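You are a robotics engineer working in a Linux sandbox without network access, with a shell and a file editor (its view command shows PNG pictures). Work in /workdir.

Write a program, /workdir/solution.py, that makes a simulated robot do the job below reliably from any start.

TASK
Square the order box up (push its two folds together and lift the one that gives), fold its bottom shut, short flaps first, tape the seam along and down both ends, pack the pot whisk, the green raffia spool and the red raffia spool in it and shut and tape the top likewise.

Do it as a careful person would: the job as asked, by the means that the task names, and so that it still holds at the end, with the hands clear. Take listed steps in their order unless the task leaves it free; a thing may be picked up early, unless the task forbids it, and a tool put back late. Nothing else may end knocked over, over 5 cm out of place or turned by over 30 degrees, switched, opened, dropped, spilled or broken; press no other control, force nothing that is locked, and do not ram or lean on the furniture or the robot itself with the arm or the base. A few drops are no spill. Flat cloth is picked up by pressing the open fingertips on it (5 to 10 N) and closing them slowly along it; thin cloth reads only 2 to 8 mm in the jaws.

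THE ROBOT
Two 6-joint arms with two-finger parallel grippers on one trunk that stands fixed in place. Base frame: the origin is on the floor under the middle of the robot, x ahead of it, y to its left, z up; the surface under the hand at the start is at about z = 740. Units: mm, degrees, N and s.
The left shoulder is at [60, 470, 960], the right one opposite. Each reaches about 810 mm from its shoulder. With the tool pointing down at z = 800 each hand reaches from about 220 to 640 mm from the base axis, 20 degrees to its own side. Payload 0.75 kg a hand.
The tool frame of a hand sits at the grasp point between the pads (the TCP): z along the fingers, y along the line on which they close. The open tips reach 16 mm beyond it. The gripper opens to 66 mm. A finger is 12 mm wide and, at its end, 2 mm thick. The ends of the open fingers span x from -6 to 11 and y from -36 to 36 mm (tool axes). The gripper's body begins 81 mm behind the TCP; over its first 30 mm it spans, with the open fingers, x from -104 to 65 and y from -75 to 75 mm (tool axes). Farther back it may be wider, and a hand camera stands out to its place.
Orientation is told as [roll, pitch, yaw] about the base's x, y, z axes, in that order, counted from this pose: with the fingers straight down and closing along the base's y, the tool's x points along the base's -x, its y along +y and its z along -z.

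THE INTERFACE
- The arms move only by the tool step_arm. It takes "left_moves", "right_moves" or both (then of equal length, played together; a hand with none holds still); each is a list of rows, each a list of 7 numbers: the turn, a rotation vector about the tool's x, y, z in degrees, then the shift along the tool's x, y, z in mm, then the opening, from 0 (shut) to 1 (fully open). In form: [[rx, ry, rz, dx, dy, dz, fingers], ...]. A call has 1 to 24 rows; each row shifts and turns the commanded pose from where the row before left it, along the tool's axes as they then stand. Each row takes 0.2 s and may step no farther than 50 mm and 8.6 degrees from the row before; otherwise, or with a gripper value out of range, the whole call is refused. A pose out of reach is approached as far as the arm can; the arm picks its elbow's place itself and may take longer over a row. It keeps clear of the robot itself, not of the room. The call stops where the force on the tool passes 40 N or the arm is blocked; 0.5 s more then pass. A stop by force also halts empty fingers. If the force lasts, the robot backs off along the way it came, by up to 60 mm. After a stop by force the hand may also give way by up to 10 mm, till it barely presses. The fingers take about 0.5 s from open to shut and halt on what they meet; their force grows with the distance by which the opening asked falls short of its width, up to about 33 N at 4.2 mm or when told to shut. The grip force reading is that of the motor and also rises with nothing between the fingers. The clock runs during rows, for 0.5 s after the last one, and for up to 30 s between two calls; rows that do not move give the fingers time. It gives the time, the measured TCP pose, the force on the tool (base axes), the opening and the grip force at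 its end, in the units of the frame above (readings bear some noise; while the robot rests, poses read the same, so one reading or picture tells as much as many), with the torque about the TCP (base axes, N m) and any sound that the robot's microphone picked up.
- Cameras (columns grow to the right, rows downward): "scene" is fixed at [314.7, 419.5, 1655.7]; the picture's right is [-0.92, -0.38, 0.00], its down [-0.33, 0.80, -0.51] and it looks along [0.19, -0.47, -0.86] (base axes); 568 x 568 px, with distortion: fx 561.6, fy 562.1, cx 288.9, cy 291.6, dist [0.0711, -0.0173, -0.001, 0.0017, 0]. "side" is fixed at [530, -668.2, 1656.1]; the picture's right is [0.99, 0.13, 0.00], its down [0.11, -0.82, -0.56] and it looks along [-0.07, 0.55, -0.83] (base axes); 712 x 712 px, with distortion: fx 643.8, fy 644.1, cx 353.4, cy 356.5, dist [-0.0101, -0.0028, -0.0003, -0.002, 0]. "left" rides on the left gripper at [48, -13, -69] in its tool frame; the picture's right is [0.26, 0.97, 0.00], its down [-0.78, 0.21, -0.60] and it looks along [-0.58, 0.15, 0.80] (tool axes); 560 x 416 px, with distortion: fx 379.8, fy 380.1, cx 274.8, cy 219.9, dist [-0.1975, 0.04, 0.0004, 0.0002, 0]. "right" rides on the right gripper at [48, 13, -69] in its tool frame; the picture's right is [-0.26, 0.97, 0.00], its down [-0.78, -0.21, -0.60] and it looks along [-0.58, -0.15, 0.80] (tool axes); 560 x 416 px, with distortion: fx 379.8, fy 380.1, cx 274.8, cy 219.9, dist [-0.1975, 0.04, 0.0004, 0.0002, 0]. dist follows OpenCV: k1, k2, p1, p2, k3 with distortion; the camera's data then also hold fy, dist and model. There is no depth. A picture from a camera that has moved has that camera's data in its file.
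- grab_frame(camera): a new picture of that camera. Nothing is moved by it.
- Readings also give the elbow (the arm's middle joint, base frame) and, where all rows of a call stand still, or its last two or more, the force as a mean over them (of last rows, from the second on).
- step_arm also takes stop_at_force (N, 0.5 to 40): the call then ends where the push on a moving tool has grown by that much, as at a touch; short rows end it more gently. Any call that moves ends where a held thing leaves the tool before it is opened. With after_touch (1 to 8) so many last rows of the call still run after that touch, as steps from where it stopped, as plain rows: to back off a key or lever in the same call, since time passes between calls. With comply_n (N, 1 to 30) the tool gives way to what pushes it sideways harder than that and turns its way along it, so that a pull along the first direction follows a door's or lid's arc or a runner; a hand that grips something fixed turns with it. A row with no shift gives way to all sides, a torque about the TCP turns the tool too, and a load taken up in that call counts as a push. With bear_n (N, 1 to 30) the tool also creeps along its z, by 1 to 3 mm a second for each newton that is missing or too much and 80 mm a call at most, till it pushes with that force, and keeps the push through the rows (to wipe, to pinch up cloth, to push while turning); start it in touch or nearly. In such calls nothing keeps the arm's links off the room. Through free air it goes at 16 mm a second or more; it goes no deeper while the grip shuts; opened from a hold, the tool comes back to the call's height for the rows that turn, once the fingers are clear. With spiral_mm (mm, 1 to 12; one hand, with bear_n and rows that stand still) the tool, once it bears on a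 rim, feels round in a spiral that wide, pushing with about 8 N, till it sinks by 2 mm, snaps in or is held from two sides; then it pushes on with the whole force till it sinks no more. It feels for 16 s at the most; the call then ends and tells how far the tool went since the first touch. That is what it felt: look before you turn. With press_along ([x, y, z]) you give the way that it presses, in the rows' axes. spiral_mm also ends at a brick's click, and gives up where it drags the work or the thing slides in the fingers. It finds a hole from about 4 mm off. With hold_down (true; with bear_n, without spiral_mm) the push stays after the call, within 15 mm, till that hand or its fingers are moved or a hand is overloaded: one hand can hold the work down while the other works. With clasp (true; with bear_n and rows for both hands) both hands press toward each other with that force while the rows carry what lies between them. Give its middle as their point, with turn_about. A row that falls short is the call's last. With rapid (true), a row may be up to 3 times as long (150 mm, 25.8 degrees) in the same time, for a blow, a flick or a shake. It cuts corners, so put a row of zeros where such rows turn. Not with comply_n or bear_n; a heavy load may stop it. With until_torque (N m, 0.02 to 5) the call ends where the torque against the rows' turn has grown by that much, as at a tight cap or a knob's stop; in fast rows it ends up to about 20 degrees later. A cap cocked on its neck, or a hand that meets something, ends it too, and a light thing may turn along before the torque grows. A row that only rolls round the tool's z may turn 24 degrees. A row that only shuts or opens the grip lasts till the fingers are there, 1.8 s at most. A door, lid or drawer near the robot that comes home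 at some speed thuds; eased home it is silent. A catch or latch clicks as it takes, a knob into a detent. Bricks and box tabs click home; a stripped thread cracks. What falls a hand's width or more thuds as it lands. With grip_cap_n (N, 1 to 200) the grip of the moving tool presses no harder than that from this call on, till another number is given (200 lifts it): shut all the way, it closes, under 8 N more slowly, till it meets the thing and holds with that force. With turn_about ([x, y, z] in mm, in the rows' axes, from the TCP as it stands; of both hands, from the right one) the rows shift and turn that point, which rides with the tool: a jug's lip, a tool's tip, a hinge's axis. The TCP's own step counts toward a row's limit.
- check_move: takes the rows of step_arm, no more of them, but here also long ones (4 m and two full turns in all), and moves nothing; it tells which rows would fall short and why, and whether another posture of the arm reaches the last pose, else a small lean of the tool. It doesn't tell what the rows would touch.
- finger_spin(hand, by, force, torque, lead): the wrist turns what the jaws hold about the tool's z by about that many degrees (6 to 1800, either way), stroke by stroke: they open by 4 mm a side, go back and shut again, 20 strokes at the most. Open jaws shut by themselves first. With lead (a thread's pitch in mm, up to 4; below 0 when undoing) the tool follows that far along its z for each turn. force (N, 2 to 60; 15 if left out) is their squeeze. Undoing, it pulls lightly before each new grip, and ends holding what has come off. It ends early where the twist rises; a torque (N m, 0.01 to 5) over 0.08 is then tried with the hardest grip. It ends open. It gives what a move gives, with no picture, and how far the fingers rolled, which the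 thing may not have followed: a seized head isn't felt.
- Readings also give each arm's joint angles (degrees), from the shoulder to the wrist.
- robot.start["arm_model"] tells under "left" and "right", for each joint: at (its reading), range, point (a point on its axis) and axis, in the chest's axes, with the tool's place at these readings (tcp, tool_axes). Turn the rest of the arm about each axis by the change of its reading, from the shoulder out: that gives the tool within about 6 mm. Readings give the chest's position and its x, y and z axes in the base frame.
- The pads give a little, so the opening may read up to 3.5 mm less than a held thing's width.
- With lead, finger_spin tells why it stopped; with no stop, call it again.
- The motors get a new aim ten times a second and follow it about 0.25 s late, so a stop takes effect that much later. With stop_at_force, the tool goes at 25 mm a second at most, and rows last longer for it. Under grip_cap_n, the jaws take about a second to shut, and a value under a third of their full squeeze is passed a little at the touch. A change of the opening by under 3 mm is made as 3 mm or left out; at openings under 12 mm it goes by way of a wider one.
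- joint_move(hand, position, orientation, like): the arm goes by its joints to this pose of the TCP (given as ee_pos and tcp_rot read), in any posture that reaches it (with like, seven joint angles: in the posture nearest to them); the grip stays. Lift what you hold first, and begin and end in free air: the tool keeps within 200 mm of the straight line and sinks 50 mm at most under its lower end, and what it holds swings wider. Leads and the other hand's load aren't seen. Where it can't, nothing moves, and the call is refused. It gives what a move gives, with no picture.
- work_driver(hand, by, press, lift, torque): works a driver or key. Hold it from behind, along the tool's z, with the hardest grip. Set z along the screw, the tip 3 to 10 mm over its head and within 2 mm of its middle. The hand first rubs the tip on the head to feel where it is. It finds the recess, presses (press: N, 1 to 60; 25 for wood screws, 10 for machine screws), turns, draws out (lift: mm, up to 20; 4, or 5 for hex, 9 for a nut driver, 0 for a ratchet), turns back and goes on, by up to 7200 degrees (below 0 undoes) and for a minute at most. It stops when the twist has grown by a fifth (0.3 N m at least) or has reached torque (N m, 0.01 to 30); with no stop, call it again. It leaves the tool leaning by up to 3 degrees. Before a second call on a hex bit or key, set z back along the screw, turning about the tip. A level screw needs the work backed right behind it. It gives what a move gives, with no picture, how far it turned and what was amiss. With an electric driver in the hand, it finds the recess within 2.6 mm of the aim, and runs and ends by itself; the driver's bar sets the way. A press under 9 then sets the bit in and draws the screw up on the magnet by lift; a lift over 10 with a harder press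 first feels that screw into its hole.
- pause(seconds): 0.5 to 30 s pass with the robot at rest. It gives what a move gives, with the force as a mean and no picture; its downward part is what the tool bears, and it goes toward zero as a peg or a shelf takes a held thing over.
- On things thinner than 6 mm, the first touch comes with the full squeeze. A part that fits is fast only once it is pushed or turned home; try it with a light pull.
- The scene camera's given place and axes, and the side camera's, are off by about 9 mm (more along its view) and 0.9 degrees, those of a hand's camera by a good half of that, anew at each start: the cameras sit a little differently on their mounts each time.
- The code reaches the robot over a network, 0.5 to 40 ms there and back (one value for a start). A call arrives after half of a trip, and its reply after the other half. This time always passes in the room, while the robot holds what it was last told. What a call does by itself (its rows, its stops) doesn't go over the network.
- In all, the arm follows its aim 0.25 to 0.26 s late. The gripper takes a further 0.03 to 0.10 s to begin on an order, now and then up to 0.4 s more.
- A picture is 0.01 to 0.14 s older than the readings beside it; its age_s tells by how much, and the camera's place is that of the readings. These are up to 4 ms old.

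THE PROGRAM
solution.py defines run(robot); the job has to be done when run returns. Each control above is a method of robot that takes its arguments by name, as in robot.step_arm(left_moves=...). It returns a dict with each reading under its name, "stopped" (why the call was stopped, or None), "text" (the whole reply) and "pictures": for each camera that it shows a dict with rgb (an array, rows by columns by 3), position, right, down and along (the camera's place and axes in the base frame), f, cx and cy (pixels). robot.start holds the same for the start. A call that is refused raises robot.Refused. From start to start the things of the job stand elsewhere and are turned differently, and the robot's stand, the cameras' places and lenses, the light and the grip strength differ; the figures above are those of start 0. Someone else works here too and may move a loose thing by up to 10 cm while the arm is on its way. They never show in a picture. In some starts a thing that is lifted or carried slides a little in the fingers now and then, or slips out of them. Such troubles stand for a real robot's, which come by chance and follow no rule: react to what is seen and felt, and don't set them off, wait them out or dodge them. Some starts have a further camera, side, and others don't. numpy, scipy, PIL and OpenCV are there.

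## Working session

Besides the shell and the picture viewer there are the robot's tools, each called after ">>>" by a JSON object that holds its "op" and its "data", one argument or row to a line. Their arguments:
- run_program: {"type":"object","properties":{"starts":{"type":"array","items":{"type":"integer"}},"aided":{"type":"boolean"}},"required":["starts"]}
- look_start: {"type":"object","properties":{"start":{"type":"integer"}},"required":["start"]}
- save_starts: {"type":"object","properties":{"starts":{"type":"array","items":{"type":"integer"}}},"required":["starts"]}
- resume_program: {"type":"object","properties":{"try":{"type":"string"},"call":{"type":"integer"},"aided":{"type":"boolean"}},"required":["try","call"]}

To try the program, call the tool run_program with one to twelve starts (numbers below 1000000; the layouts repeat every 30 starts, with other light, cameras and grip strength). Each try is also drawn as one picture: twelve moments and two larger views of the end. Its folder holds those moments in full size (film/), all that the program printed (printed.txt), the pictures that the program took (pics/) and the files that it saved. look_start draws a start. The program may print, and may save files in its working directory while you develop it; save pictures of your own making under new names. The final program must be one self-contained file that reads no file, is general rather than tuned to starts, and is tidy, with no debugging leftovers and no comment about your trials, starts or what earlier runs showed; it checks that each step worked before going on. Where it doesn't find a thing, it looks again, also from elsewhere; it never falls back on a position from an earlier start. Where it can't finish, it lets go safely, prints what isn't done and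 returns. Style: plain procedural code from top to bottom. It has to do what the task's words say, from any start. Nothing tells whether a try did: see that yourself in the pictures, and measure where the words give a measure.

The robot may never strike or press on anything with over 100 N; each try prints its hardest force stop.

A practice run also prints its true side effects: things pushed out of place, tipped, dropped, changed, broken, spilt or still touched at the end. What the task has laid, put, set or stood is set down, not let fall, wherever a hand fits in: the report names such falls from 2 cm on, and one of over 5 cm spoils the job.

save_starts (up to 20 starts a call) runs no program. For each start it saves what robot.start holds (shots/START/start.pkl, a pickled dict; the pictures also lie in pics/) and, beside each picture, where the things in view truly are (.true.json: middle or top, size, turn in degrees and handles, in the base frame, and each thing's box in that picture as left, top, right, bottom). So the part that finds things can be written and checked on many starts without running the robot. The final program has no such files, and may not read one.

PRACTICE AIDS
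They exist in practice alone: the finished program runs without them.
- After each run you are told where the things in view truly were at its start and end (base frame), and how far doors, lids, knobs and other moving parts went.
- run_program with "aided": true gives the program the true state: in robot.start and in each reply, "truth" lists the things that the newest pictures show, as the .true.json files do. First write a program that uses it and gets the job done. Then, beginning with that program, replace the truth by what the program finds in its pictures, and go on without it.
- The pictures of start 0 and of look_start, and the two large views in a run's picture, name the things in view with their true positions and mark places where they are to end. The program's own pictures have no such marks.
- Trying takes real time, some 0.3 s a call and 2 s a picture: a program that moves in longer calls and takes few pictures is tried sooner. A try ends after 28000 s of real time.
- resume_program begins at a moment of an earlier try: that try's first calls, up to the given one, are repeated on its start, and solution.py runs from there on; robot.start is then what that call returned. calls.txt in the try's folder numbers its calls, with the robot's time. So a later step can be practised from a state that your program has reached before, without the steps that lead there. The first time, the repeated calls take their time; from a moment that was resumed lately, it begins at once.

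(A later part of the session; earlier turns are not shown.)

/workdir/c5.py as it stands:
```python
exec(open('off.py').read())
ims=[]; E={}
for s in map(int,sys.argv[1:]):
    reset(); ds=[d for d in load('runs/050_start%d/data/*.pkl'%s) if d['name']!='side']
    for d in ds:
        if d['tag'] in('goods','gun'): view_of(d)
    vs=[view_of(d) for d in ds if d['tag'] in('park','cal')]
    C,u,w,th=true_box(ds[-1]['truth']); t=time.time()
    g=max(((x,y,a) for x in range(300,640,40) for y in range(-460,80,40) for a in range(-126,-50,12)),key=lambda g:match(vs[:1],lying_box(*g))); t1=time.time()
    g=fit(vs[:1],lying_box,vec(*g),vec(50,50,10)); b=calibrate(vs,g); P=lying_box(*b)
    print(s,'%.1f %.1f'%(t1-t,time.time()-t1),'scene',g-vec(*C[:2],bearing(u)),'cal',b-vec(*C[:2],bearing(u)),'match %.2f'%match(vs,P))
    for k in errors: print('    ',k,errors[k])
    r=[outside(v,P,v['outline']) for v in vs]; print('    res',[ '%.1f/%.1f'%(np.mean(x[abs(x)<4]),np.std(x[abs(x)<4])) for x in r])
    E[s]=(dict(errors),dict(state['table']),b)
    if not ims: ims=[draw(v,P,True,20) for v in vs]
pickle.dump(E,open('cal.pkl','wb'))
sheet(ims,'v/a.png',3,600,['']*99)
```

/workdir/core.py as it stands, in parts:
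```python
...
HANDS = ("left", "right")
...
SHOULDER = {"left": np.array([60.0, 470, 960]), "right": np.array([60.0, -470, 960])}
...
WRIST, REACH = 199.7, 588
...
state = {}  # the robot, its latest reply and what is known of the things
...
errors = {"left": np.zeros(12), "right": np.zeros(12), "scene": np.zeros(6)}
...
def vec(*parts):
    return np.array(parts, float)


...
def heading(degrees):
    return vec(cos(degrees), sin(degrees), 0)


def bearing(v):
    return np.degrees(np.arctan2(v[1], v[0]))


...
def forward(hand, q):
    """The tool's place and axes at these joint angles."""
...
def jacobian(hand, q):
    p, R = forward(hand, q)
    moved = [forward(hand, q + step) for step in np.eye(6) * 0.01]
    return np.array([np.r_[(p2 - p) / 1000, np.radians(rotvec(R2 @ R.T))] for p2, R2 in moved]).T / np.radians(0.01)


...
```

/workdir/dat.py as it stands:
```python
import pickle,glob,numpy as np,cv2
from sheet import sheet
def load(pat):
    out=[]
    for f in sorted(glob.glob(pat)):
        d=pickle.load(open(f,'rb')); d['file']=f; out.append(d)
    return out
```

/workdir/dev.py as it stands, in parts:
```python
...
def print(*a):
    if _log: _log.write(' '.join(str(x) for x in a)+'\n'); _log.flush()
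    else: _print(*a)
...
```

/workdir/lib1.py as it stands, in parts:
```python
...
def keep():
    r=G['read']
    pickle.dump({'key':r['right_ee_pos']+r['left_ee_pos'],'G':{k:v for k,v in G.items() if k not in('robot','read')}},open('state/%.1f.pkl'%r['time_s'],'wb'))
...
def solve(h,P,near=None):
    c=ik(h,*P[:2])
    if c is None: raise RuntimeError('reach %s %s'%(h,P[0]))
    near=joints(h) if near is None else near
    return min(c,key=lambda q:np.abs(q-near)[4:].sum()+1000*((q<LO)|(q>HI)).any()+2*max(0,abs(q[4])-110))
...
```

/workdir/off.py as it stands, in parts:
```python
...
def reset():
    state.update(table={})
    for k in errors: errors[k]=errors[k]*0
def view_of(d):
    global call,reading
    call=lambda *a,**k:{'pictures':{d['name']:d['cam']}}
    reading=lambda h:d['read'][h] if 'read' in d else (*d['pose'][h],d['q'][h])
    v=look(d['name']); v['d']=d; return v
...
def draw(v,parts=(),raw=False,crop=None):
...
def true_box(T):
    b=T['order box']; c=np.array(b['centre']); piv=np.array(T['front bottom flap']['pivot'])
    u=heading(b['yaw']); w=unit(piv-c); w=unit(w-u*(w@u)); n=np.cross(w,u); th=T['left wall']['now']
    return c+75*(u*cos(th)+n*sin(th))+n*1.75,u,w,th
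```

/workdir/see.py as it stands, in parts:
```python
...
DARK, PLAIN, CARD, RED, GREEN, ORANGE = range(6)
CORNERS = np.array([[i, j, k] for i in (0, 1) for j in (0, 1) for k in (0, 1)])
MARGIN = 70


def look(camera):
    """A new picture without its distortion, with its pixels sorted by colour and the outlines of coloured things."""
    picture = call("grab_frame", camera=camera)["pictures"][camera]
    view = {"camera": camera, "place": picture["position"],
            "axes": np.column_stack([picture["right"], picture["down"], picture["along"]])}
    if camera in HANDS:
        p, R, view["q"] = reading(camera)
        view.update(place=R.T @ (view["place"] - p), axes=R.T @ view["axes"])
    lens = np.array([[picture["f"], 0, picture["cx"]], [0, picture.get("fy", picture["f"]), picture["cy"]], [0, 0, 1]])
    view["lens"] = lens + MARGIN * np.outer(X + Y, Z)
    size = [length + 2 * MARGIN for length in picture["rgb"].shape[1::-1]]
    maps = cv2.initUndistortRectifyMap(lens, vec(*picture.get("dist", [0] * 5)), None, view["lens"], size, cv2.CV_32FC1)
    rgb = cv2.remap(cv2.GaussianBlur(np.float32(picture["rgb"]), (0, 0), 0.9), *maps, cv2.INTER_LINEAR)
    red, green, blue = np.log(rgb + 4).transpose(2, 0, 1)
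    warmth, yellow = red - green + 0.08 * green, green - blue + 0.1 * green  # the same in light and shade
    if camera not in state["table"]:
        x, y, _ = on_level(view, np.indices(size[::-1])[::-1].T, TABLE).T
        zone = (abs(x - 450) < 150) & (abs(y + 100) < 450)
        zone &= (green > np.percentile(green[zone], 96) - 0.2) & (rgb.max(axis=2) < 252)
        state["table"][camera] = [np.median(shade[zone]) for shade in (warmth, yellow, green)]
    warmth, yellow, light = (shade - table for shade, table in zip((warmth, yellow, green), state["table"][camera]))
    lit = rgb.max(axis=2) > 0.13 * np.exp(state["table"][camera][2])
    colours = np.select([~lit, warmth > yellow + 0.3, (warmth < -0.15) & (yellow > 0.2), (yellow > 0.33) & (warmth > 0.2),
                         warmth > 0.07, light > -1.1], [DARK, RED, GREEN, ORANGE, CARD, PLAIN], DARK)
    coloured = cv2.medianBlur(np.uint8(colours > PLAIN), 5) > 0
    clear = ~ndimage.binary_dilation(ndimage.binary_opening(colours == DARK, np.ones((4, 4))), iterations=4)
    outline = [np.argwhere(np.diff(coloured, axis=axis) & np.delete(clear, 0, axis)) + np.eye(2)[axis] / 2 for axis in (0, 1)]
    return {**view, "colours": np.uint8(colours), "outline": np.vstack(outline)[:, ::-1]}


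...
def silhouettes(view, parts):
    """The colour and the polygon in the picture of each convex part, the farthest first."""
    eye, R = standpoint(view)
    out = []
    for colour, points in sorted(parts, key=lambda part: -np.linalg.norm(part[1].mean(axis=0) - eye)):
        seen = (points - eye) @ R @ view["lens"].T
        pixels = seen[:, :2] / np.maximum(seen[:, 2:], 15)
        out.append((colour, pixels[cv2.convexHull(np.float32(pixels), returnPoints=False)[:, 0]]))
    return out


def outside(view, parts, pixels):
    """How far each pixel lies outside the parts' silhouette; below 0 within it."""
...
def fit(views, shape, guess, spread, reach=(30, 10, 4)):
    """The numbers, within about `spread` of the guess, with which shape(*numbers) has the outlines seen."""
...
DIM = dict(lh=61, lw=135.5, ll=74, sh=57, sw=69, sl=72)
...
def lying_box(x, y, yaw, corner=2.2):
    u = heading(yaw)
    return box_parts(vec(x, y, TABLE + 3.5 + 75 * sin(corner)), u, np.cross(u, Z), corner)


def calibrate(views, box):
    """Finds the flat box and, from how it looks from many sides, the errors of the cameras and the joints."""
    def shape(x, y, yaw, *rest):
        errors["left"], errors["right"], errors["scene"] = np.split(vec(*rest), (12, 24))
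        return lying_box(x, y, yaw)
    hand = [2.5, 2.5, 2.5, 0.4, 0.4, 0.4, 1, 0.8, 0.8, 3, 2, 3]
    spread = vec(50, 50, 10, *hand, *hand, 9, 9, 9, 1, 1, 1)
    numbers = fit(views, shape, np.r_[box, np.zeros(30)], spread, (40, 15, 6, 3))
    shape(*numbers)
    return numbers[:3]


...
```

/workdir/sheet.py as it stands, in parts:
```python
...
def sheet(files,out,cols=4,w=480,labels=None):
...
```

View /workdir/v/a.png

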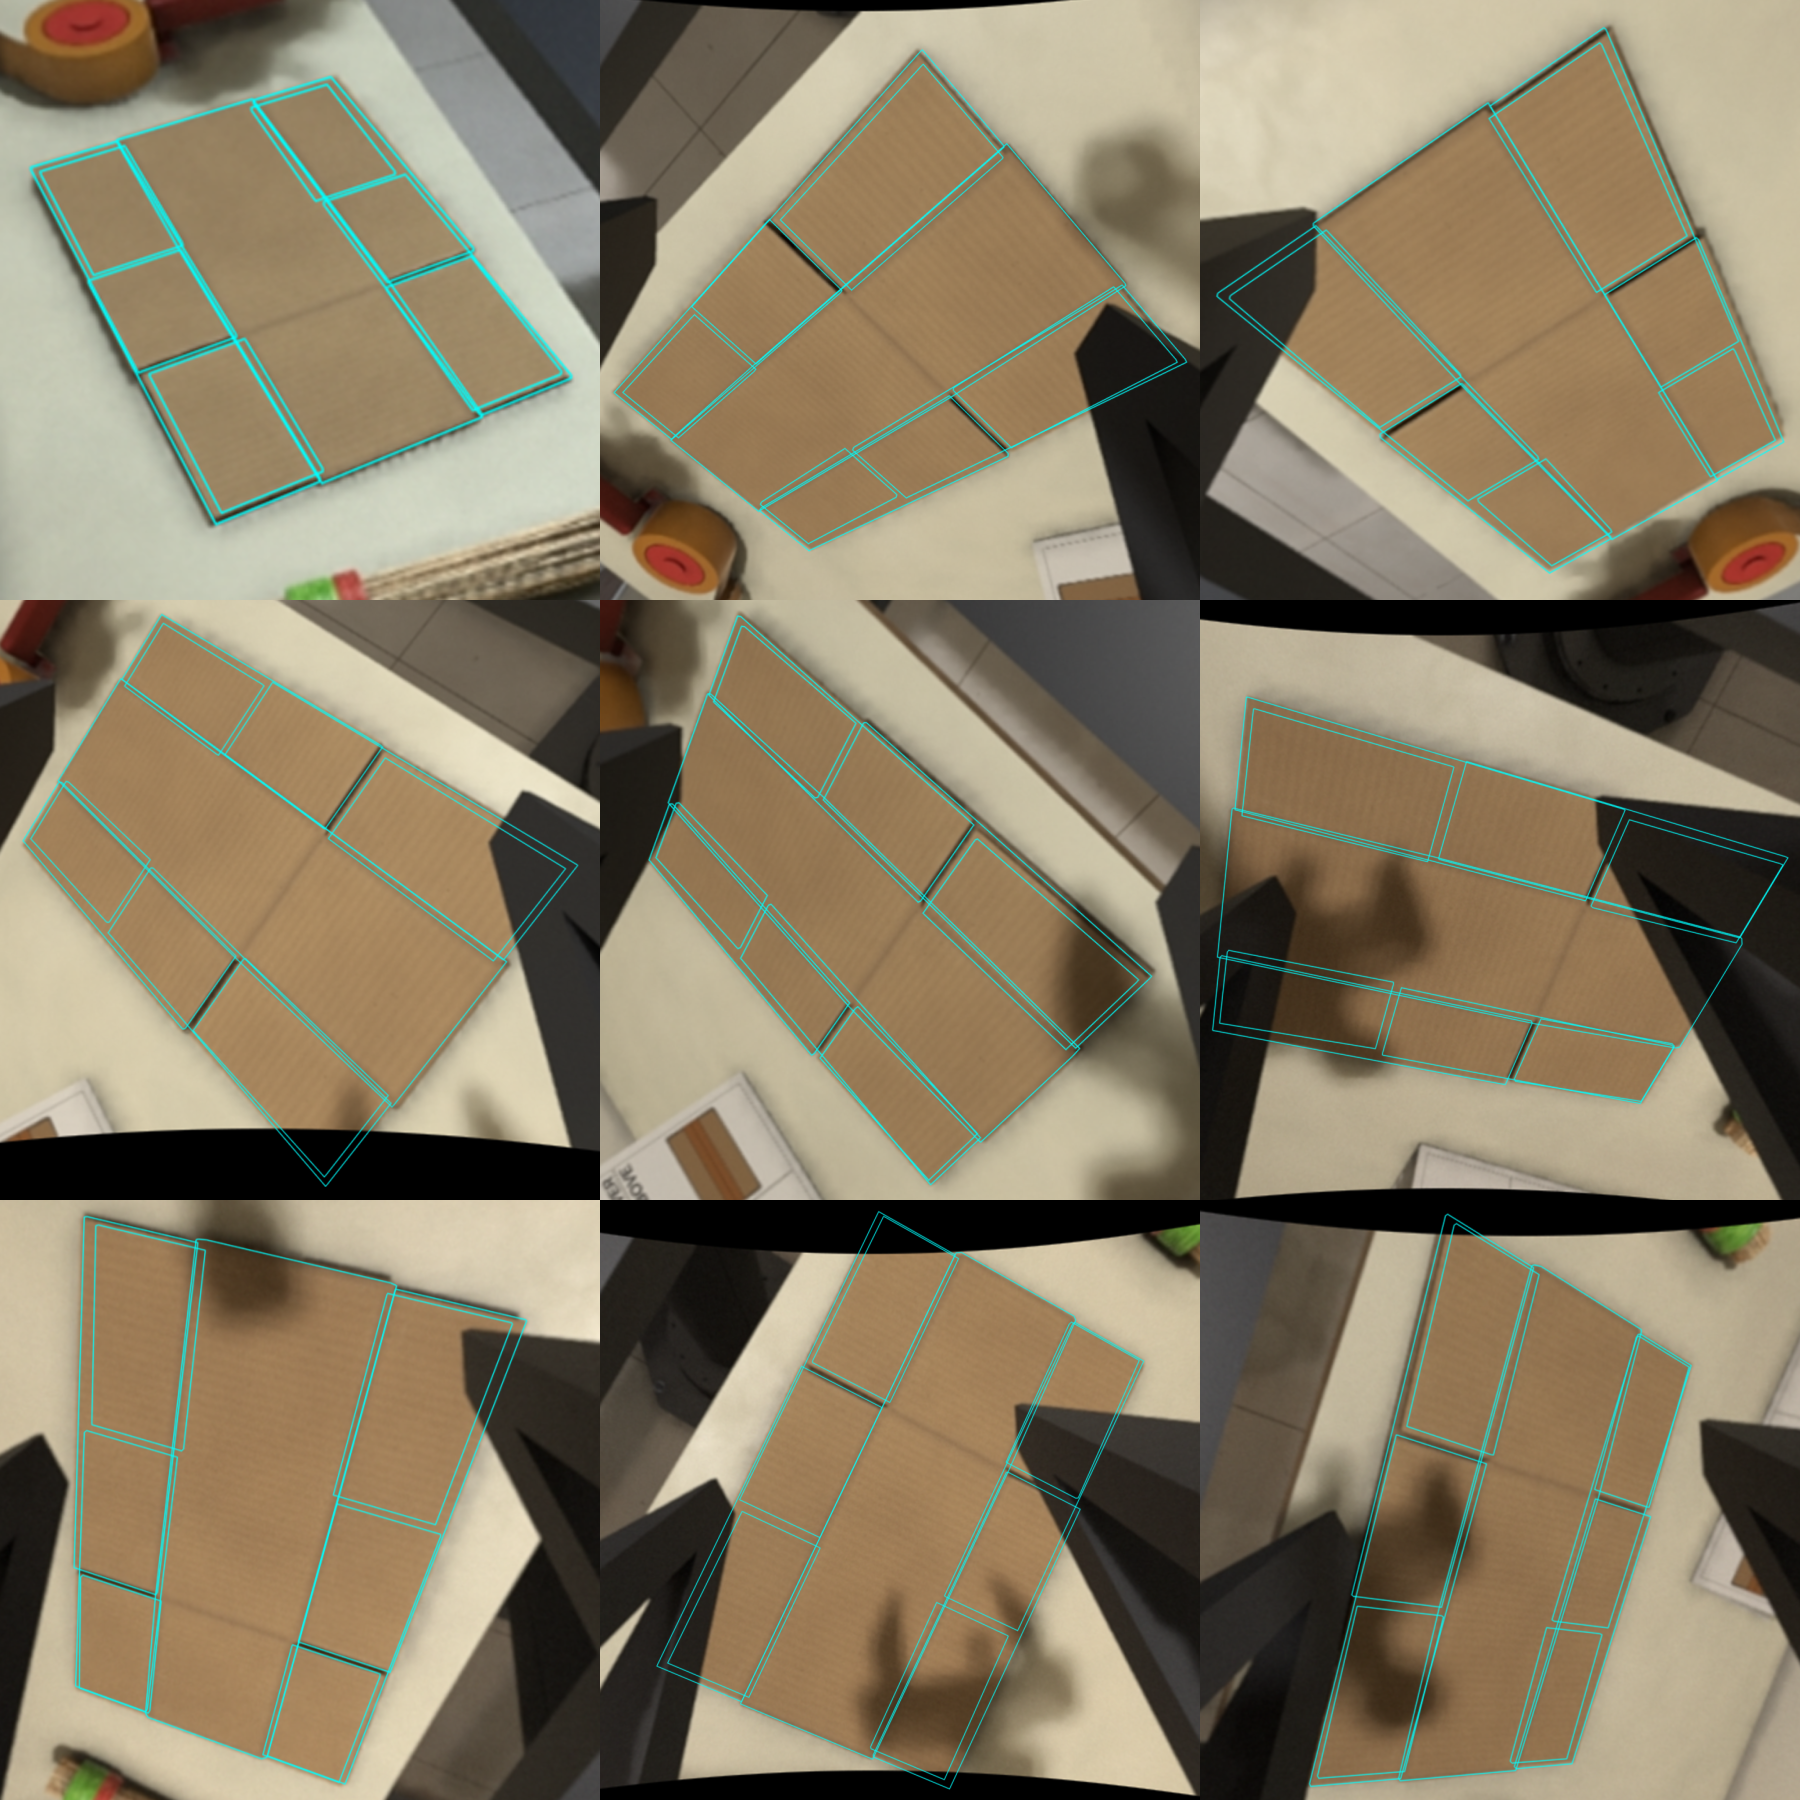

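```bash
cd /workdir && cat > c6.py <<'E'
exec(open('off.py').read())
E=pickle.load(open('cal.pkl','rb')); S=[7,3,10,18,23,27,14]
def exact(T):
    # yaw from all pivots
    P=lambda n:np.array(T[n]['pivot'])
    d=(P('right bottom flap')+P('right top flap')+P('back bottom flap')+P('back top flap'))-(P('left bottom flap')+P('left top flap')+P('front bottom flap')+P('front top flap'))
    c=np.mean([P(a+' '+b+' flap') for a in('left','right','front','back') for b in('top','bottom')],0)
    return vec(c[0],c[1],(bearing(d)+T['order box']['yaw'])/2)
data=[]
for s in S:
    reset(); errors.update(E[s][0]); state['table']=E[s][1]; ds=[d for d in load('runs/050_start%d/data/*.pkl'%s) if d['name']!='side' and d['tag'] in('park','cal')]
    vs=[view_of(d) for d in ds]; P=lying_box(*E[s][2]); pts=[v['outline'][abs(outside(v,P,v['outline']))<5] for v in vs]; pts=[p[::len(p)//200+1] for p in pts]
    tb=exact(ds[-1]['truth']); C,u,w,th=true_box(ds[-1]['truth']); print(s,tb-vec(*C[:2],bearing(u)),th)
    data.append((vs,pts,tb,np.r_[errors['left'],errors['right'],errors['scene']]))
pickle.dump(data,open('caldata.pkl','wb'))
E
python3 c6.py; cat > c7.py <<'E'
exec(open('off.py').read())
from scipy.sparse import lil_matrix
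np.set_printoptions(precision=2)
data=pickle.load(open('caldata.pkl','rb'))
hand=[2.5,2.5,2.5,.4,.4,.4,1,.8,.8,3,2,3]; SP=vec(.3,.3,.2,*hand,*hand,9,9,9,1,1,1)
names=['ll','lw','sl','du','dv','long','dz','grow','k1','k2','k3','k4','o1','o2','o4']; GS=vec(3,3,3,3,3,3,3,2,3,3,3,3,1,1,1)*np.array([n in sys.argv[1:] for n in names])
def grav(h,q):
    p,R=forward(h,q); w=p-R[:,2]*WRIST; out=np.hypot(*(w-SHOULDER[h])[:2])/500
    J=jacobian(h,q); t=J.T@np.r_[-Z,np.cross(-R[:,2]*0.1,-Z)]
    return vec(t[1]/.5,t[2]/.3,t[3]/.1,t[4]/.1)
for vs,*_ in data:
    for v in vs:
        if 'q' in v: v['q0']=v['q']; v['g']=grav(v['camera'],v['q'])
def one(g,x,d):
    vs,pts,tb,_=d; G=dict(zip(names,g*GS)); DIM.update(ll=74+G['ll'],lw=135.5+G['lw'],sl=72+G['sl']); y=x*SP
    errors['left'],errors['right'],errors['scene']=np.split(y[3:],(12,24)); b=tb+y[:3]; u=heading(b[2]); c=vec(*b[:2],0)
    P=[(k,p+u*G['du']+np.cross(Z,u)*G['dv']+Z*G['dz']+np.outer((p-c)@u/212,u)*G['long']) for k,p in lying_box(*b)]
    r=[]
    for v,p in zip(vs,pts):
        if 'q' in v: v['q']=v['q0']+np.r_[0,v['g']*[G['k%d'%i] for i in(1,2,3,4)],0]+vec(0,G['o1'],G['o2'],0,G['o4'],0)
        m=outside(v,P,p)-G['grow']; r.append(np.sign(m)*np.sqrt(np.log1p(m**2))*.3)
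    return np.r_[np.concatenate(r),x]
g=np.zeros(len(names)); xs=[np.r_[0,0,0,d[3]]/SP for d in data]; ng=len(g)
for it in range(9):
    H=np.eye(ng); b=g.copy(); keep=[]; cost=g@g
    for x,d in zip(xs,data):
        r=one(g,x,d); cost+=r@r
        Jg=np.array([(one(g+e*1e-3,x,d)-r)/1e-3 if s else r*0 for e,s in zip(np.eye(ng),GS)]).T; Jx=np.array([(one(g,x+e*1e-3,d)-r)/1e-3 for e in np.eye(33)]).T
        A=np.linalg.inv(Jx.T@Jx); H+=Jg.T@Jg-Jg.T@Jx@A@Jx.T@Jg; b+=Jg.T@r-Jg.T@Jx@A@Jx.T@r; keep.append((A,Jx,Jg,r))
    dg=-np.linalg.solve(H,b); g=g+dg
    xs=[x-A@Jx.T@(r+Jg@dg) for x,(A,Jx,Jg,r) in zip(xs,keep)]
print('cost %.0f'%cost,{n:'%.2f±%.2f'%(a,b) for n,a,b,s in zip(names,g*GS,np.sqrt(np.diag(np.linalg.inv(H)))*GS,GS) if s})
Y=np.array(xs)*SP; np.set_printoptions(precision=1); A=np.vstack([Y[:,3:15],Y[:,15:27]]); print(' mean',A.mean(0),'\n std ',A.std(0),'\n 7R  ',Y[0,15:27],'scene',Y[:,27:].std(0))
pickle.dump(Y,open('calY.pkl','wb'))
E
(python3 c7.py > o1.txt; python3 c7.py ll lw du dv long dz grow k1 k2 k3 k4 >> o1.txt) & python3 c7.py ll lw du dv long dz grow; python3 c7.py ll lw du dv long dz grow k1 k2 k3 k4 o1 o2 o4; wait; cat o1.txt
```

```text
7 [-0.3  0.3 -0.1] 2.0
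3 [-0.1 -0.1  0.2] 2.0
10 [ 0. -0.  0.] 2.0
18 [-0.7 -0.3 -0.1] 2.0
23 [ 0.1 -0.2 -0.1] 2.0
27 [ 0. -0.  0.] 2.0
14 [0.3 0.2 0.2] 2.0
cost 543 {'ll': '0.04±0.28', 'lw': '-1.62±0.15', 'du': '3.91±0.68', 'dv': '-1.67±0.86', 'long': '-0.71±0.37', 'dz': '3.13±0.73', 'grow': '-0.33±0.19'}
 mean [-0.7 -0.4 -0.  -0.1 -0.  -0.  -0.1  0.2 -0.2  0.2  0.2  0.2] 
 std  [3.4 1.8 3.9 0.2 0.2 0.2 0.7 0.5 0.7 2.2 1.3 2.3] 
 7R   [-1.4 -0.1 -1.8  0.  -0.4 -0.3  1.   0.4 -0.4 -4.5  1.3  1.8] scene [3.9 7.8 2.7 0.3 0.4 0.2]
cost 650 {'ll': '1.01±0.36', 'lw': '-1.45±0.15', 'du': '4.10±0.74', 'dv': '-1.72±1.07', 'long': '0.35±0.46', 'dz': '-0.14±1.10', 'grow': '-0.99±0.21', 'k1': '0.35±0.27', 'k2': '2.14±0.27', 'k3': '0.30±0.10', 'k4': '-0.77±0.16', 'o1': '0.31±0.37', 'o2': '-2.51±0.41', 'o4': '-0.38±0.46'}
 mean [-0.3 -0.3  0.2 -0.  -0.  -0.  -0.3 -0.  -0.2  0.3  0.8  0.1] 
 std  [3.5 2.  3.9 0.2 0.2 0.1 0.7 0.5 0.7 2.2 1.3 2.3] 
 7R   [-1.2 -0.3 -1.3  0.1 -0.3 -0.2  0.8  0.5 -0.6 -4.4  2.   1.7] scene [3.4 7.3 3.  0.3 0.4 0.2]
cost 660 {}
 mean [ 0.2 -0.2 -0.8 -0.   0.  -0.  -0.2  0.3 -0.1  0.3  0.1  0.1] 
 std  [3.8 1.7 3.7 0.2 0.2 0.1 0.7 0.6 0.7 2.2 1.4 2.2] 
 7R   [-2.1  0.  -1.6  0.1 -0.4 -0.3  1.2  1.  -1.  -4.4  1.4  1.9] scene [4.1 9.5 2.4 0.3 0.5 0.2]
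cost 621 {'ll': '0.80±0.35', 'lw': '-1.47±0.15', 'du': '4.07±0.73', 'dv': '-2.37±0.89', 'long': '0.16±0.45', 'dz': '1.08±1.07', 'grow': '-0.68±0.21', 'k1': '0.22±0.17', 'k2': '0.36±0.15', 'k3': '0.27±0.10', 'k4': '0.04±0.11'}
 mean [-0.3 -0.4  0.4 -0.  -0.  -0.  -0.1 -0.1 -0.4  0.2  0.2  0.3] 
 std  [3.5 1.9 4.  0.2 0.2 0.1 0.7 0.5 0.7 2.2 1.4 2.3] 
 7R   [-1.  -0.  -1.6  0.1 -0.4 -0.3  1.   0.3 -0.8 -4.5  1.4  1.8] scene [3.8 7.8 2.7 0.3 0.4 0.2]
```

```bash
cd /workdir && cat > c8.py <<'E'
exec(open('off.py').read())
E=pickle.load(open('cal.pkl','rb')); ims=[]
def finger_parts(a=6,b=2,c=18,d=21,e=0,f=-6,g=16,h=33):
    return [(DARK,np.array([[x,s*y,z] for z,xs,ys in((g,(f,a),(h,h+b)),(-24,(f-e,a+40*np.tan(np.radians(c))),(h,h+b+40*np.tan(np.radians(d))))) for x in xs for y in ys])) for s in(-1,1)]
for s in (7,23,5):
    reset(); state['table']=E[s][1]
    for d in load('runs/050_start%d/data/*.pkl'%s):
        if d['tag'] in('red raffia spool','gun') and d['name']!='side':
            v=view_of(d); v.pop('q'); im=draw(v,finger_parts(),True); im=np.uint8(255*(im/255)**.6); ims.append(im[250:800,100:1300])
sheet(ims[:2]+ims[3:5]+ims[6:8],'v/a.png',2,950,['']*99)
E
python3 c8.py
```

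```text
(no output)
```

View /workdir/v/a.png

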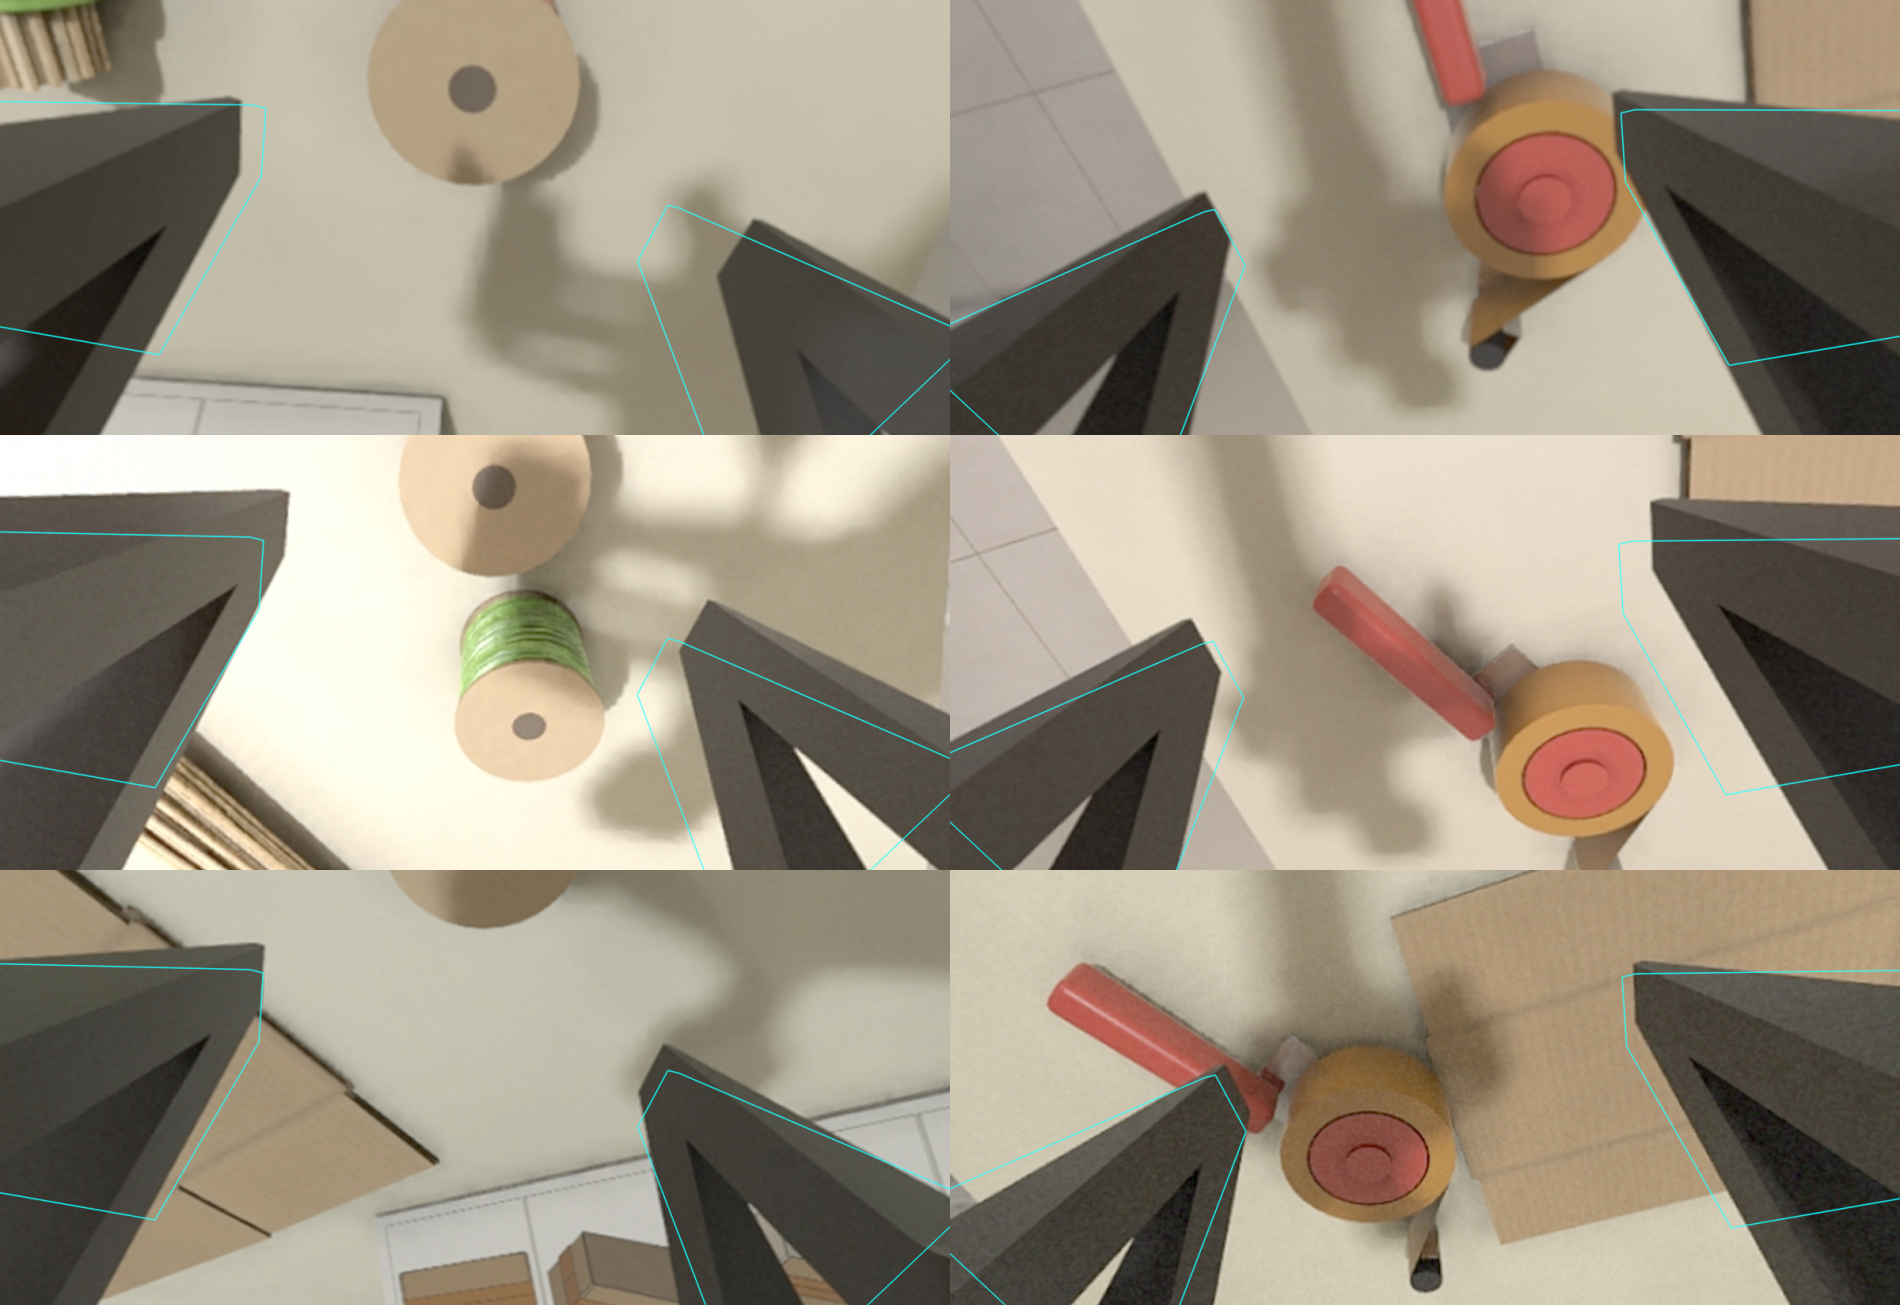

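```bash
cd /workdir && sed -i 's/    return {\*\*view, "colours": np.uint8(colours), "outline": np.vstack(outline)\[:, ::-1\]}/    return {**view, "colours": np.uint8(colours), "light": light, "outline": np.vstack(outline)[:, ::-1]}/' see.py && cat > c9.py <<'E'
exec(open('off.py').read())
np.set_printoptions(precision=2)
E=pickle.load(open('cal.pkl','rb')); ims=[]
def finger_parts(a,b,c,d,e,f,g,h,k):
    return [(DARK,np.array([[x,s*y,z] for z,xs,ys in((g,(f,a),(h,h+b)),(-40,(f-e,c),(h+k,d))) for x in xs for y in ys])) for s in(-1,1)]
G0=vec(6,2,24,56,0,-6,16,33,0); GS=vec(2,1,4,4,4,2,2,1.5,3); V=[]
for s in E:
    reset(); state['table']=E[s][1]
    for h in HANDS:
        vs=[view_of(d) for d in load('runs/050_start%d/data/*_%s.pkl'%(s,h)) if d['tag'] in('cal','goods','gun')][:5]
        L=np.sort([v['light'] for v in vs],axis=0)[-2]; lab,_=ndimage.label(L>-0.75); v=vs[0]; v.pop('q'); c=v['lens'][:2,2]
        m=ndimage.binary_fill_holes(lab==lab[int(c[1]),int(c[0])]); o=np.vstack([np.argwhere(np.diff(m,axis=a))+np.eye(2)[a]/2 for a in(0,1)])[:,::-1]
        v['outline']=o[(np.abs(o-c)<(230,140)).all(1)]; v['colours']=np.uint8(m); V.append((s,h,v))
SP=vec(5,5,5,.4,.4,.4)
def sh(h,g):
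    def f(*x):
        errors[h][:6]=x; return finger_parts(*g)
    return f
xs=[fit([v],sh(h,G0),np.zeros(6),SP,(60,20,8)) for s,h,v in V]
def res(z):
    g=G0+z[:9]*GS; r=[z]
    for (s,h,v),x in zip(V,z[9:].reshape(-1,6)):
        m=outside(v,sh(h,g)(*(x*SP)),v['outline'][::5]); r.append(np.sign(m)*np.sqrt(np.sqrt(1+m**2)-1)*.5)
    return np.concatenate(r)
z=least_squares(res,np.r_[np.zeros(9),(np.array(xs)/SP).ravel()],max_nfev=30).x; g=G0+z[:9]*GS; print(g); Xs=z[9:].reshape(-1,6)*SP
Y=dict(zip([7,3,10,18,23,27,14],pickle.load(open('calY.pkl','rb'))))
for (s,h,v),x in zip(V,Xs):
    P=sh(h,g)(*x); print(s,h,x,'%.2f'%np.median(abs(outside(v,P,v['outline']))),Y[s][3+12*(h=='right'):][:6] if s in Y else ''); ims.append(draw(v,P)[200:900,100:1300])
print(Xs.mean(0),Xs.std(0))
sheet(ims,'v/a.png',4,450,['']*99)
E
python3 c9.py
```

```text
[ 7.65  1.53 19.85 55.71 18.04 -2.19 15.29 33.07  4.6 ]
7 left [-7.66 -1.32 18.65 -0.18 -0.13  0.35] 0.28 [-4.26 -0.65  9.94 -0.06 -0.29 -0.21]
7 right [-0.95  0.42 -1.97  0.09  0.08 -0.03] 0.28 [-1.18 -0.3  -1.27  0.08 -0.33 -0.23]
3 left [ 0.84 -0.08 -5.07  0.07  0.1  -0.04] 0.22 [ 2.95 -0.47 -5.1   0.21 -0.11  0.02]
3 right [-2.97  2.73  2.25 -0.07  0.02  0.43] 0.25 [-1.69  3.03 -0.32 -0.34  0.23  0.05]
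5 left [-0.64  1.32 -4.89 -0.1  -0.05 -0.17] 0.22 
5 right [ 0.93 -1.98 -2.13 -0.   -0.04  0.18] 0.21 
10 left [ 2.72 -0.6  -9.33  0.02  0.08  0.02] 0.19 [ 3.53 -1.28 -3.66  0.03  0.14  0.09]
10 right [-2.5   3.21 -2.78  0.26  0.18  0.17] 0.25 [ 2.88  2.86 -4.55  0.09  0.06 -0.08]
18 left [ 1.75 -0.72  3.31 -0.02  0.04 -0.24] 0.26 [ 3.92 -1.31  1.21 -0.05 -0.14 -0.2 ]
18 right [-1.25 -2.77 -3.45  0.01  0.03  0.1 ] 0.24 [ 1.48 -1.55 -3.34 -0.15 -0.16 -0.14]
23 left [-6.18 -3.44 -0.59 -0.19 -0.02 -0.1 ] 0.22 [-4.17 -1.27  2.06 -0.46 -0.23 -0.06]
23 right [-6.05 -2.09  6.5  -0.1  -0.04  0.33] 0.24 [-6.12 -4.33  5.33  0.21 -0.13 -0.03]
27 left [ 4.17  4.91 -2.25 -0.01  0.24  0.58] 0.28 [2.43 2.94 0.33 0.11 0.42 0.23]
27 right [0.7  3.53 0.6  0.24 0.24 0.48] 0.24 [3.37 1.51 1.47 0.1  0.19 0.1 ]
14 left [-7.06 -1.92 -1.39 -0.18  0.02  0.08] 0.21 [-4.74 -1.84  0.63 -0.21  0.09  0.19]
14 right [-3.48  2.08 -1.65 -0.08  0.31  0.09] 0.22 [-2.44 -0.92  0.13 -0.17  0.05 -0.06]
[-1.73  0.2  -0.26 -0.02  0.07  0.14] [3.5  2.42 6.02 0.13 0.12 0.23]
```

View /workdir/v/a.png

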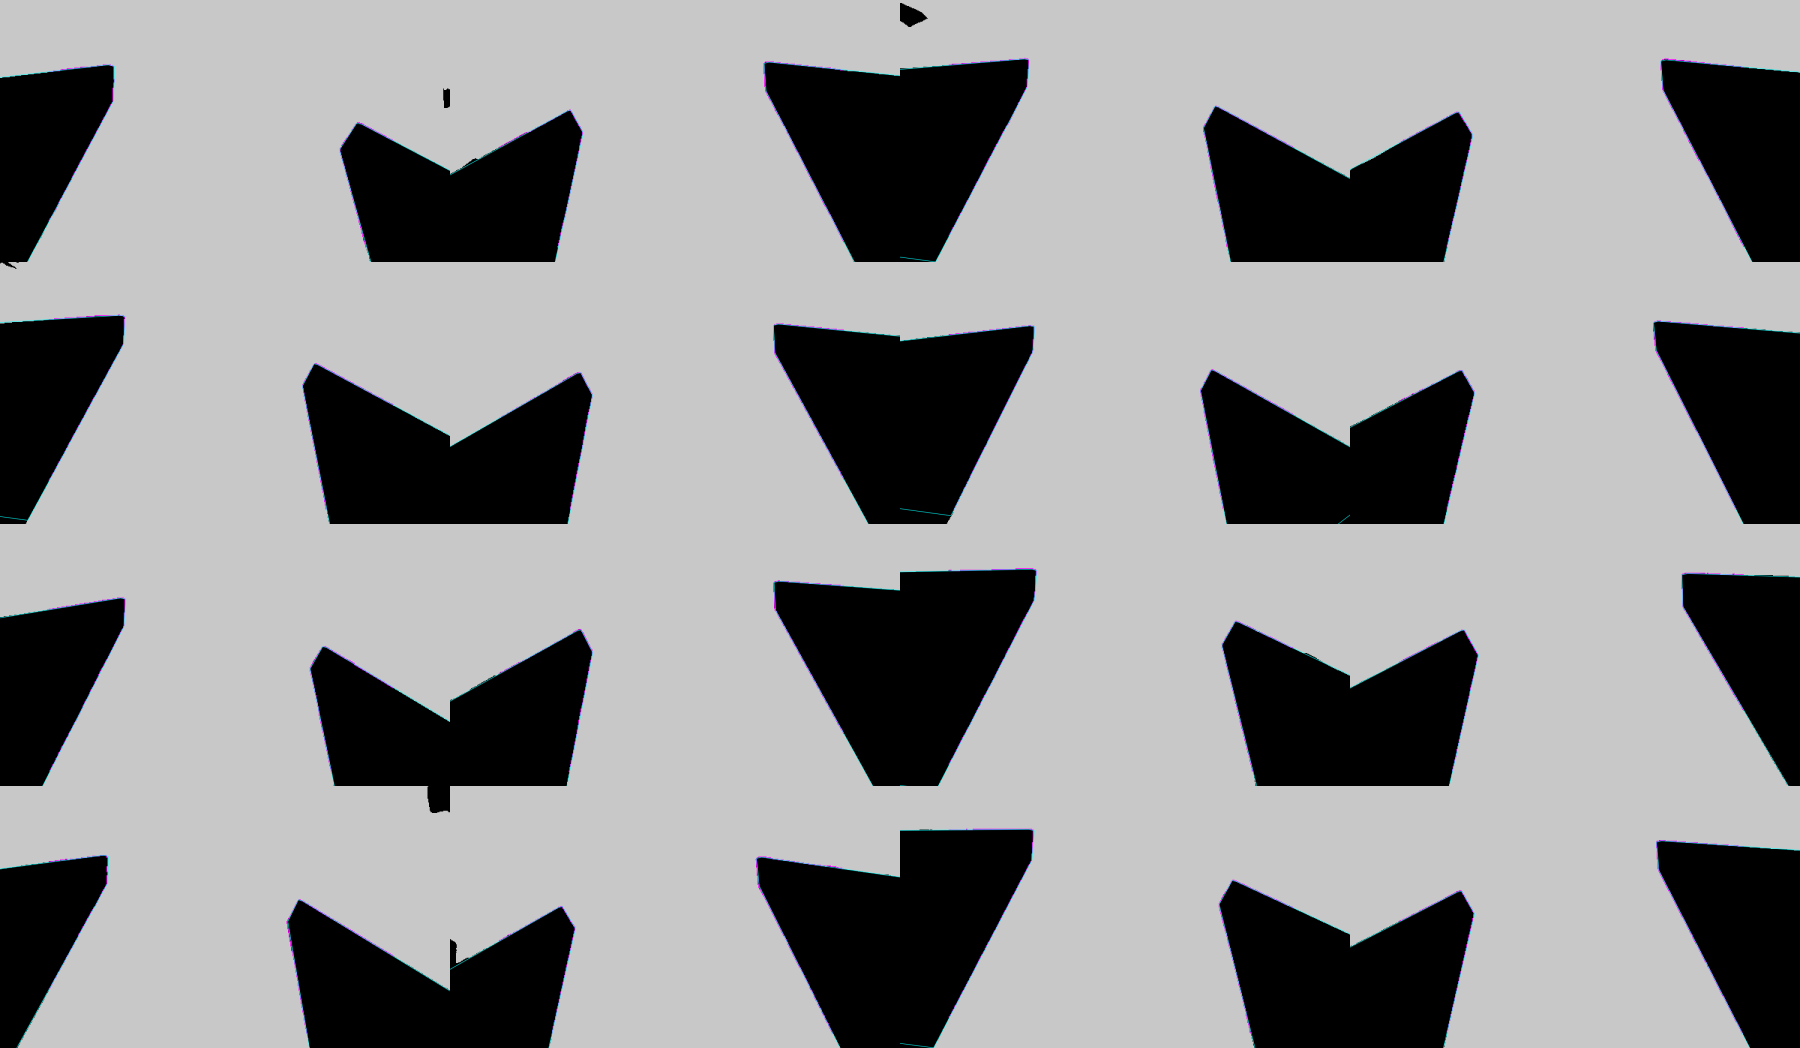

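```bash
cd /workdir && python3 - <<'E'
s=open('see.py').read()
s=s.replace('''    for colour, points in sorted(parts, key''','''    for colour, points in sorted(view.get("parts", parts), key''')
s=s.replace('''    outline = [np.argwhere(np.diff(coloured, axis=axis) & np.delete(clear, 0, axis)) + np.eye(2)[axis] / 2 for axis in (0, 1)]
    return {**view, "colours": np.uint8(colours), "light": light, "outline": np.vstack(outline)[:, ::-1]}
''','''    return {**view, "colours": np.uint8(colours), "light": light, "outline": border(coloured, clear)}


def border(mask, within):
    """The points on the mask's edge."""
    return np.vstack([np.argwhere(np.diff(mask, axis=axis) & np.delete(within, 0, axis)) + np.eye(2)[axis] / 2
                      for axis in (0, 1)])[:, ::-1]


def own_fingers(views):
    """A view in the tool's frame of the open fingers: they are what stays dark in a hand's pictures."""
    view = {key: value for key, value in views[0].items() if key != "q"}
    column, row = np.int32(view["lens"][:2, 2])
    bright = ndimage.label(np.sort([each["light"] for each in views], axis=0)[-2] > -0.75)[0]
    middle = np.zeros(bright.shape, bool)
    middle[row - 140:row + 140, column - 230:column + 230] = True
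    finger = np.array([[x, y, z] for z, xs, ys in FINGER for x in xs for y in ys])
    return {**view, "outline": border(ndimage.binary_fill_holes(bright == bright[row, column]), middle),
            "parts": [(DARK, finger), (DARK, finger * [1, -1, 1])]}
''')
s=s.replace('''MARGIN = 70
''','''MARGIN = 70
FINGER = ((15.3, (-1.5, 8.35), (33.1, 34.6)), (-40, (-19.5, 20.55), (37.7, 55.7)))  # at two z: from and to in x and y
''')
s=s.replace('hand = [2.5, 2.5, 2.5, 0.4, 0.4, 0.4, 1, 0.8, 0.8, 3, 2, 3]','hand = [4, 3, 6, 0.35, 0.35, 0.35, 1, 0.7, 0.7, 2.5, 1.7, 2.5]')
s=s.replace('''    numbers = fit(views, shape, np.r_[box, np.zeros(30)], spread, (40, 15, 6, 3))''','''    fingers_seen = [own_fingers([view for view in views if view["camera"] == hand]) for hand in HANDS]
    numbers = fit(views + fingers_seen, shape, np.r_[box, np.zeros(30)], spread, (45, 15, 6, 3))''')
s=s.replace('    hand = [4,','    own = [4,').replace('*hand, *hand','*own, *own')
open('see.py','w').write(s)
s=open('c5.py').read().replace("    if not ims:","    if s==5:")
open('c5.py','w').write(s)
E
python3 c5.py 7 3 5 10 18 23 27 14 | grep -v "  scene"
```

```text
7 1.0 6.2 scene [  0.1 -17.4  -0.7] cal [-1.8 -5.3 -0.8] match 0.95
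     left [-7.  -1.4 18.4 -0.1 -0.1  0.3 -1.2 -0.1 -0.5  3.8  1.6  3.2]
     right [-0.2  1.1 -2.3 -0.  -0.3 -0.1  0.8  0.5 -0.2 -4.5  1.1  2.1]
    res ['-0.4/0.6', '0.4/1.9', '-0.3/1.2', '0.8/1.0', '-0.2/0.8', '-0.2/0.9', '0.3/0.8', '-0.2/0.8', '-0.5/0.8']
3 1.1 6.3 scene [ -6.9 -13.7  -0. ] cal [ 1.1 -5.4  0.1] match 0.94
     left [ 1.4 -0.  -5.7  0.3  0.1 -0.  -1.  -0.1 -0.1  3.8 -0.7 -4.3]
     right [-2.   3.4  2.6 -0.5 -0.4  0.2 -0.6  0.3  0.  -0.1  0.6 -0.6]
    res ['0.0/0.7', '-0.2/0.9', '-0.3/1.2', '0.0/0.7', '-0.6/0.9', '-0.4/1.2', '-0.0/1.0', '-0.2/1.0', '-0.4/0.7']
5 1.0 7.0 scene [27.  7. -1.] cal [ 4.8  0.7 -0.3] match 0.94
     left [ 0.1  1.2 -5.  -0.1 -0.  -0.2  0.1  0.1  0.3 -0.9 -1.5 -0.5]
     right [ 1.7 -1.7 -2.4 -0.  -0.2  0.1 -0.9  0.3  0.   2.5 -1.6 -3.2]
    res ['0.0/0.7', '-0.4/1.1', '-0.6/1.1', '-0.3/0.8', '-0.6/1.7', '-0.1/0.7', '0.1/0.7', '0.1/0.7', '0.1/0.7']
10 0.7 3.9 scene [-16.7  20.8   0.1] cal [ 3.8  0.9 -0.1] match 0.94
     left [ 3.1 -1.  -9.9  0.3  0.4  0.1 -0.3 -0.3  0.4  0.2 -0.5  1.3]
     right [-2.1  3.7 -3.3  0.5 -0.1  0.  -0.4  0.1  0.   1.  -1.1 -1.4]
    res ['0.0/0.5', '-0.2/1.1', '-0.5/1.1', '0.0/0.8', '-0.5/1.2', '-0.3/0.8', '0.1/0.9', '0.3/0.9', '-0.6/1.0']
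18 1.1 6.8 scene [ 3.9 17.7 -0.6] cal [ 6.2 -5.5 -0.7] match 0.94
     left [ 2.4 -1.6  3.3 -0.1  0.5 -0.2  0.8  0.4 -0.2 -0.9 -3.1  4.3]
     right [-0.7 -2.2 -3.7  0.  -0.3 -0.  -1.4  0.4 -0.6  1.8  0.7 -2.3]
    res ['-0.4/0.9', '-0.3/1.2', '-0.3/1.3', '0.0/0.9', '-0.3/1.1', '-0.2/0.8', '0.0/1.0', '0.2/0.9', '-0.1/0.9']
23 0.7 4.3 scene [-9.7 -0.7  0.1] cal [-4.5 -2.8 -0.3] match 0.95
     left [-5.5 -3.5 -0.9 -0.1  0.  -0.1 -0.5 -0.  -0.   2.4  0.6 -1.3]
     right [-5.6 -1.8  5.7  0.1 -0.3  0.  -0.1  0.3  0.4 -0.7  0.9  1.5]
    res ['0.1/0.5', '0.1/1.5', '-0.2/1.0', '0.3/0.7', '-0.3/0.6', '-0.0/1.2', '0.4/0.7', '-0.2/0.8', '-0.2/0.6']
27 1.0 6.6 scene [ -0.6 -15.5   0.4] cal [-1.  -2.  -0.3] match 0.95
     left [ 5.   5.1 -2.7  0.   0.2  0.5  0.6  0.2 -0.1 -1.2 -0.5  0.1]
     right [ 1.5  3.6 -0.3  0.3  0.1  0.2 -0.4  0.3 -0.1  0.6  0.3  0.9]
    res ['-0.4/0.6', '-0.2/1.0', '-0.3/1.0', '0.0/0.6', '-0.6/1.2', '-0.3/0.7', '0.2/0.8', '0.1/0.8', '-0.5/0.8']
14 1.2 4.3 scene [ 9.8 -1.6 -0.3] cal [-2.7 -4.2 -0.4] match 0.94
     left [-6.8 -2.4 -1.8  0.2  0.4  0.2  1.   0.5 -0.1 -2.  -0.9 -1.1]
     right [-2.8  2.6 -2.  -0.1 -0.1 -0.1 -0.5  0.5 -0.  -1.4  2.1 -1.3]
    res ['-0.2/0.6', '-0.2/1.2', '-0.0/1.1', '-0.2/1.0', '-0.4/0.8', '-0.1/0.8', '0.3/0.8', '-0.2/0.9', '-0.4/0.8']
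```

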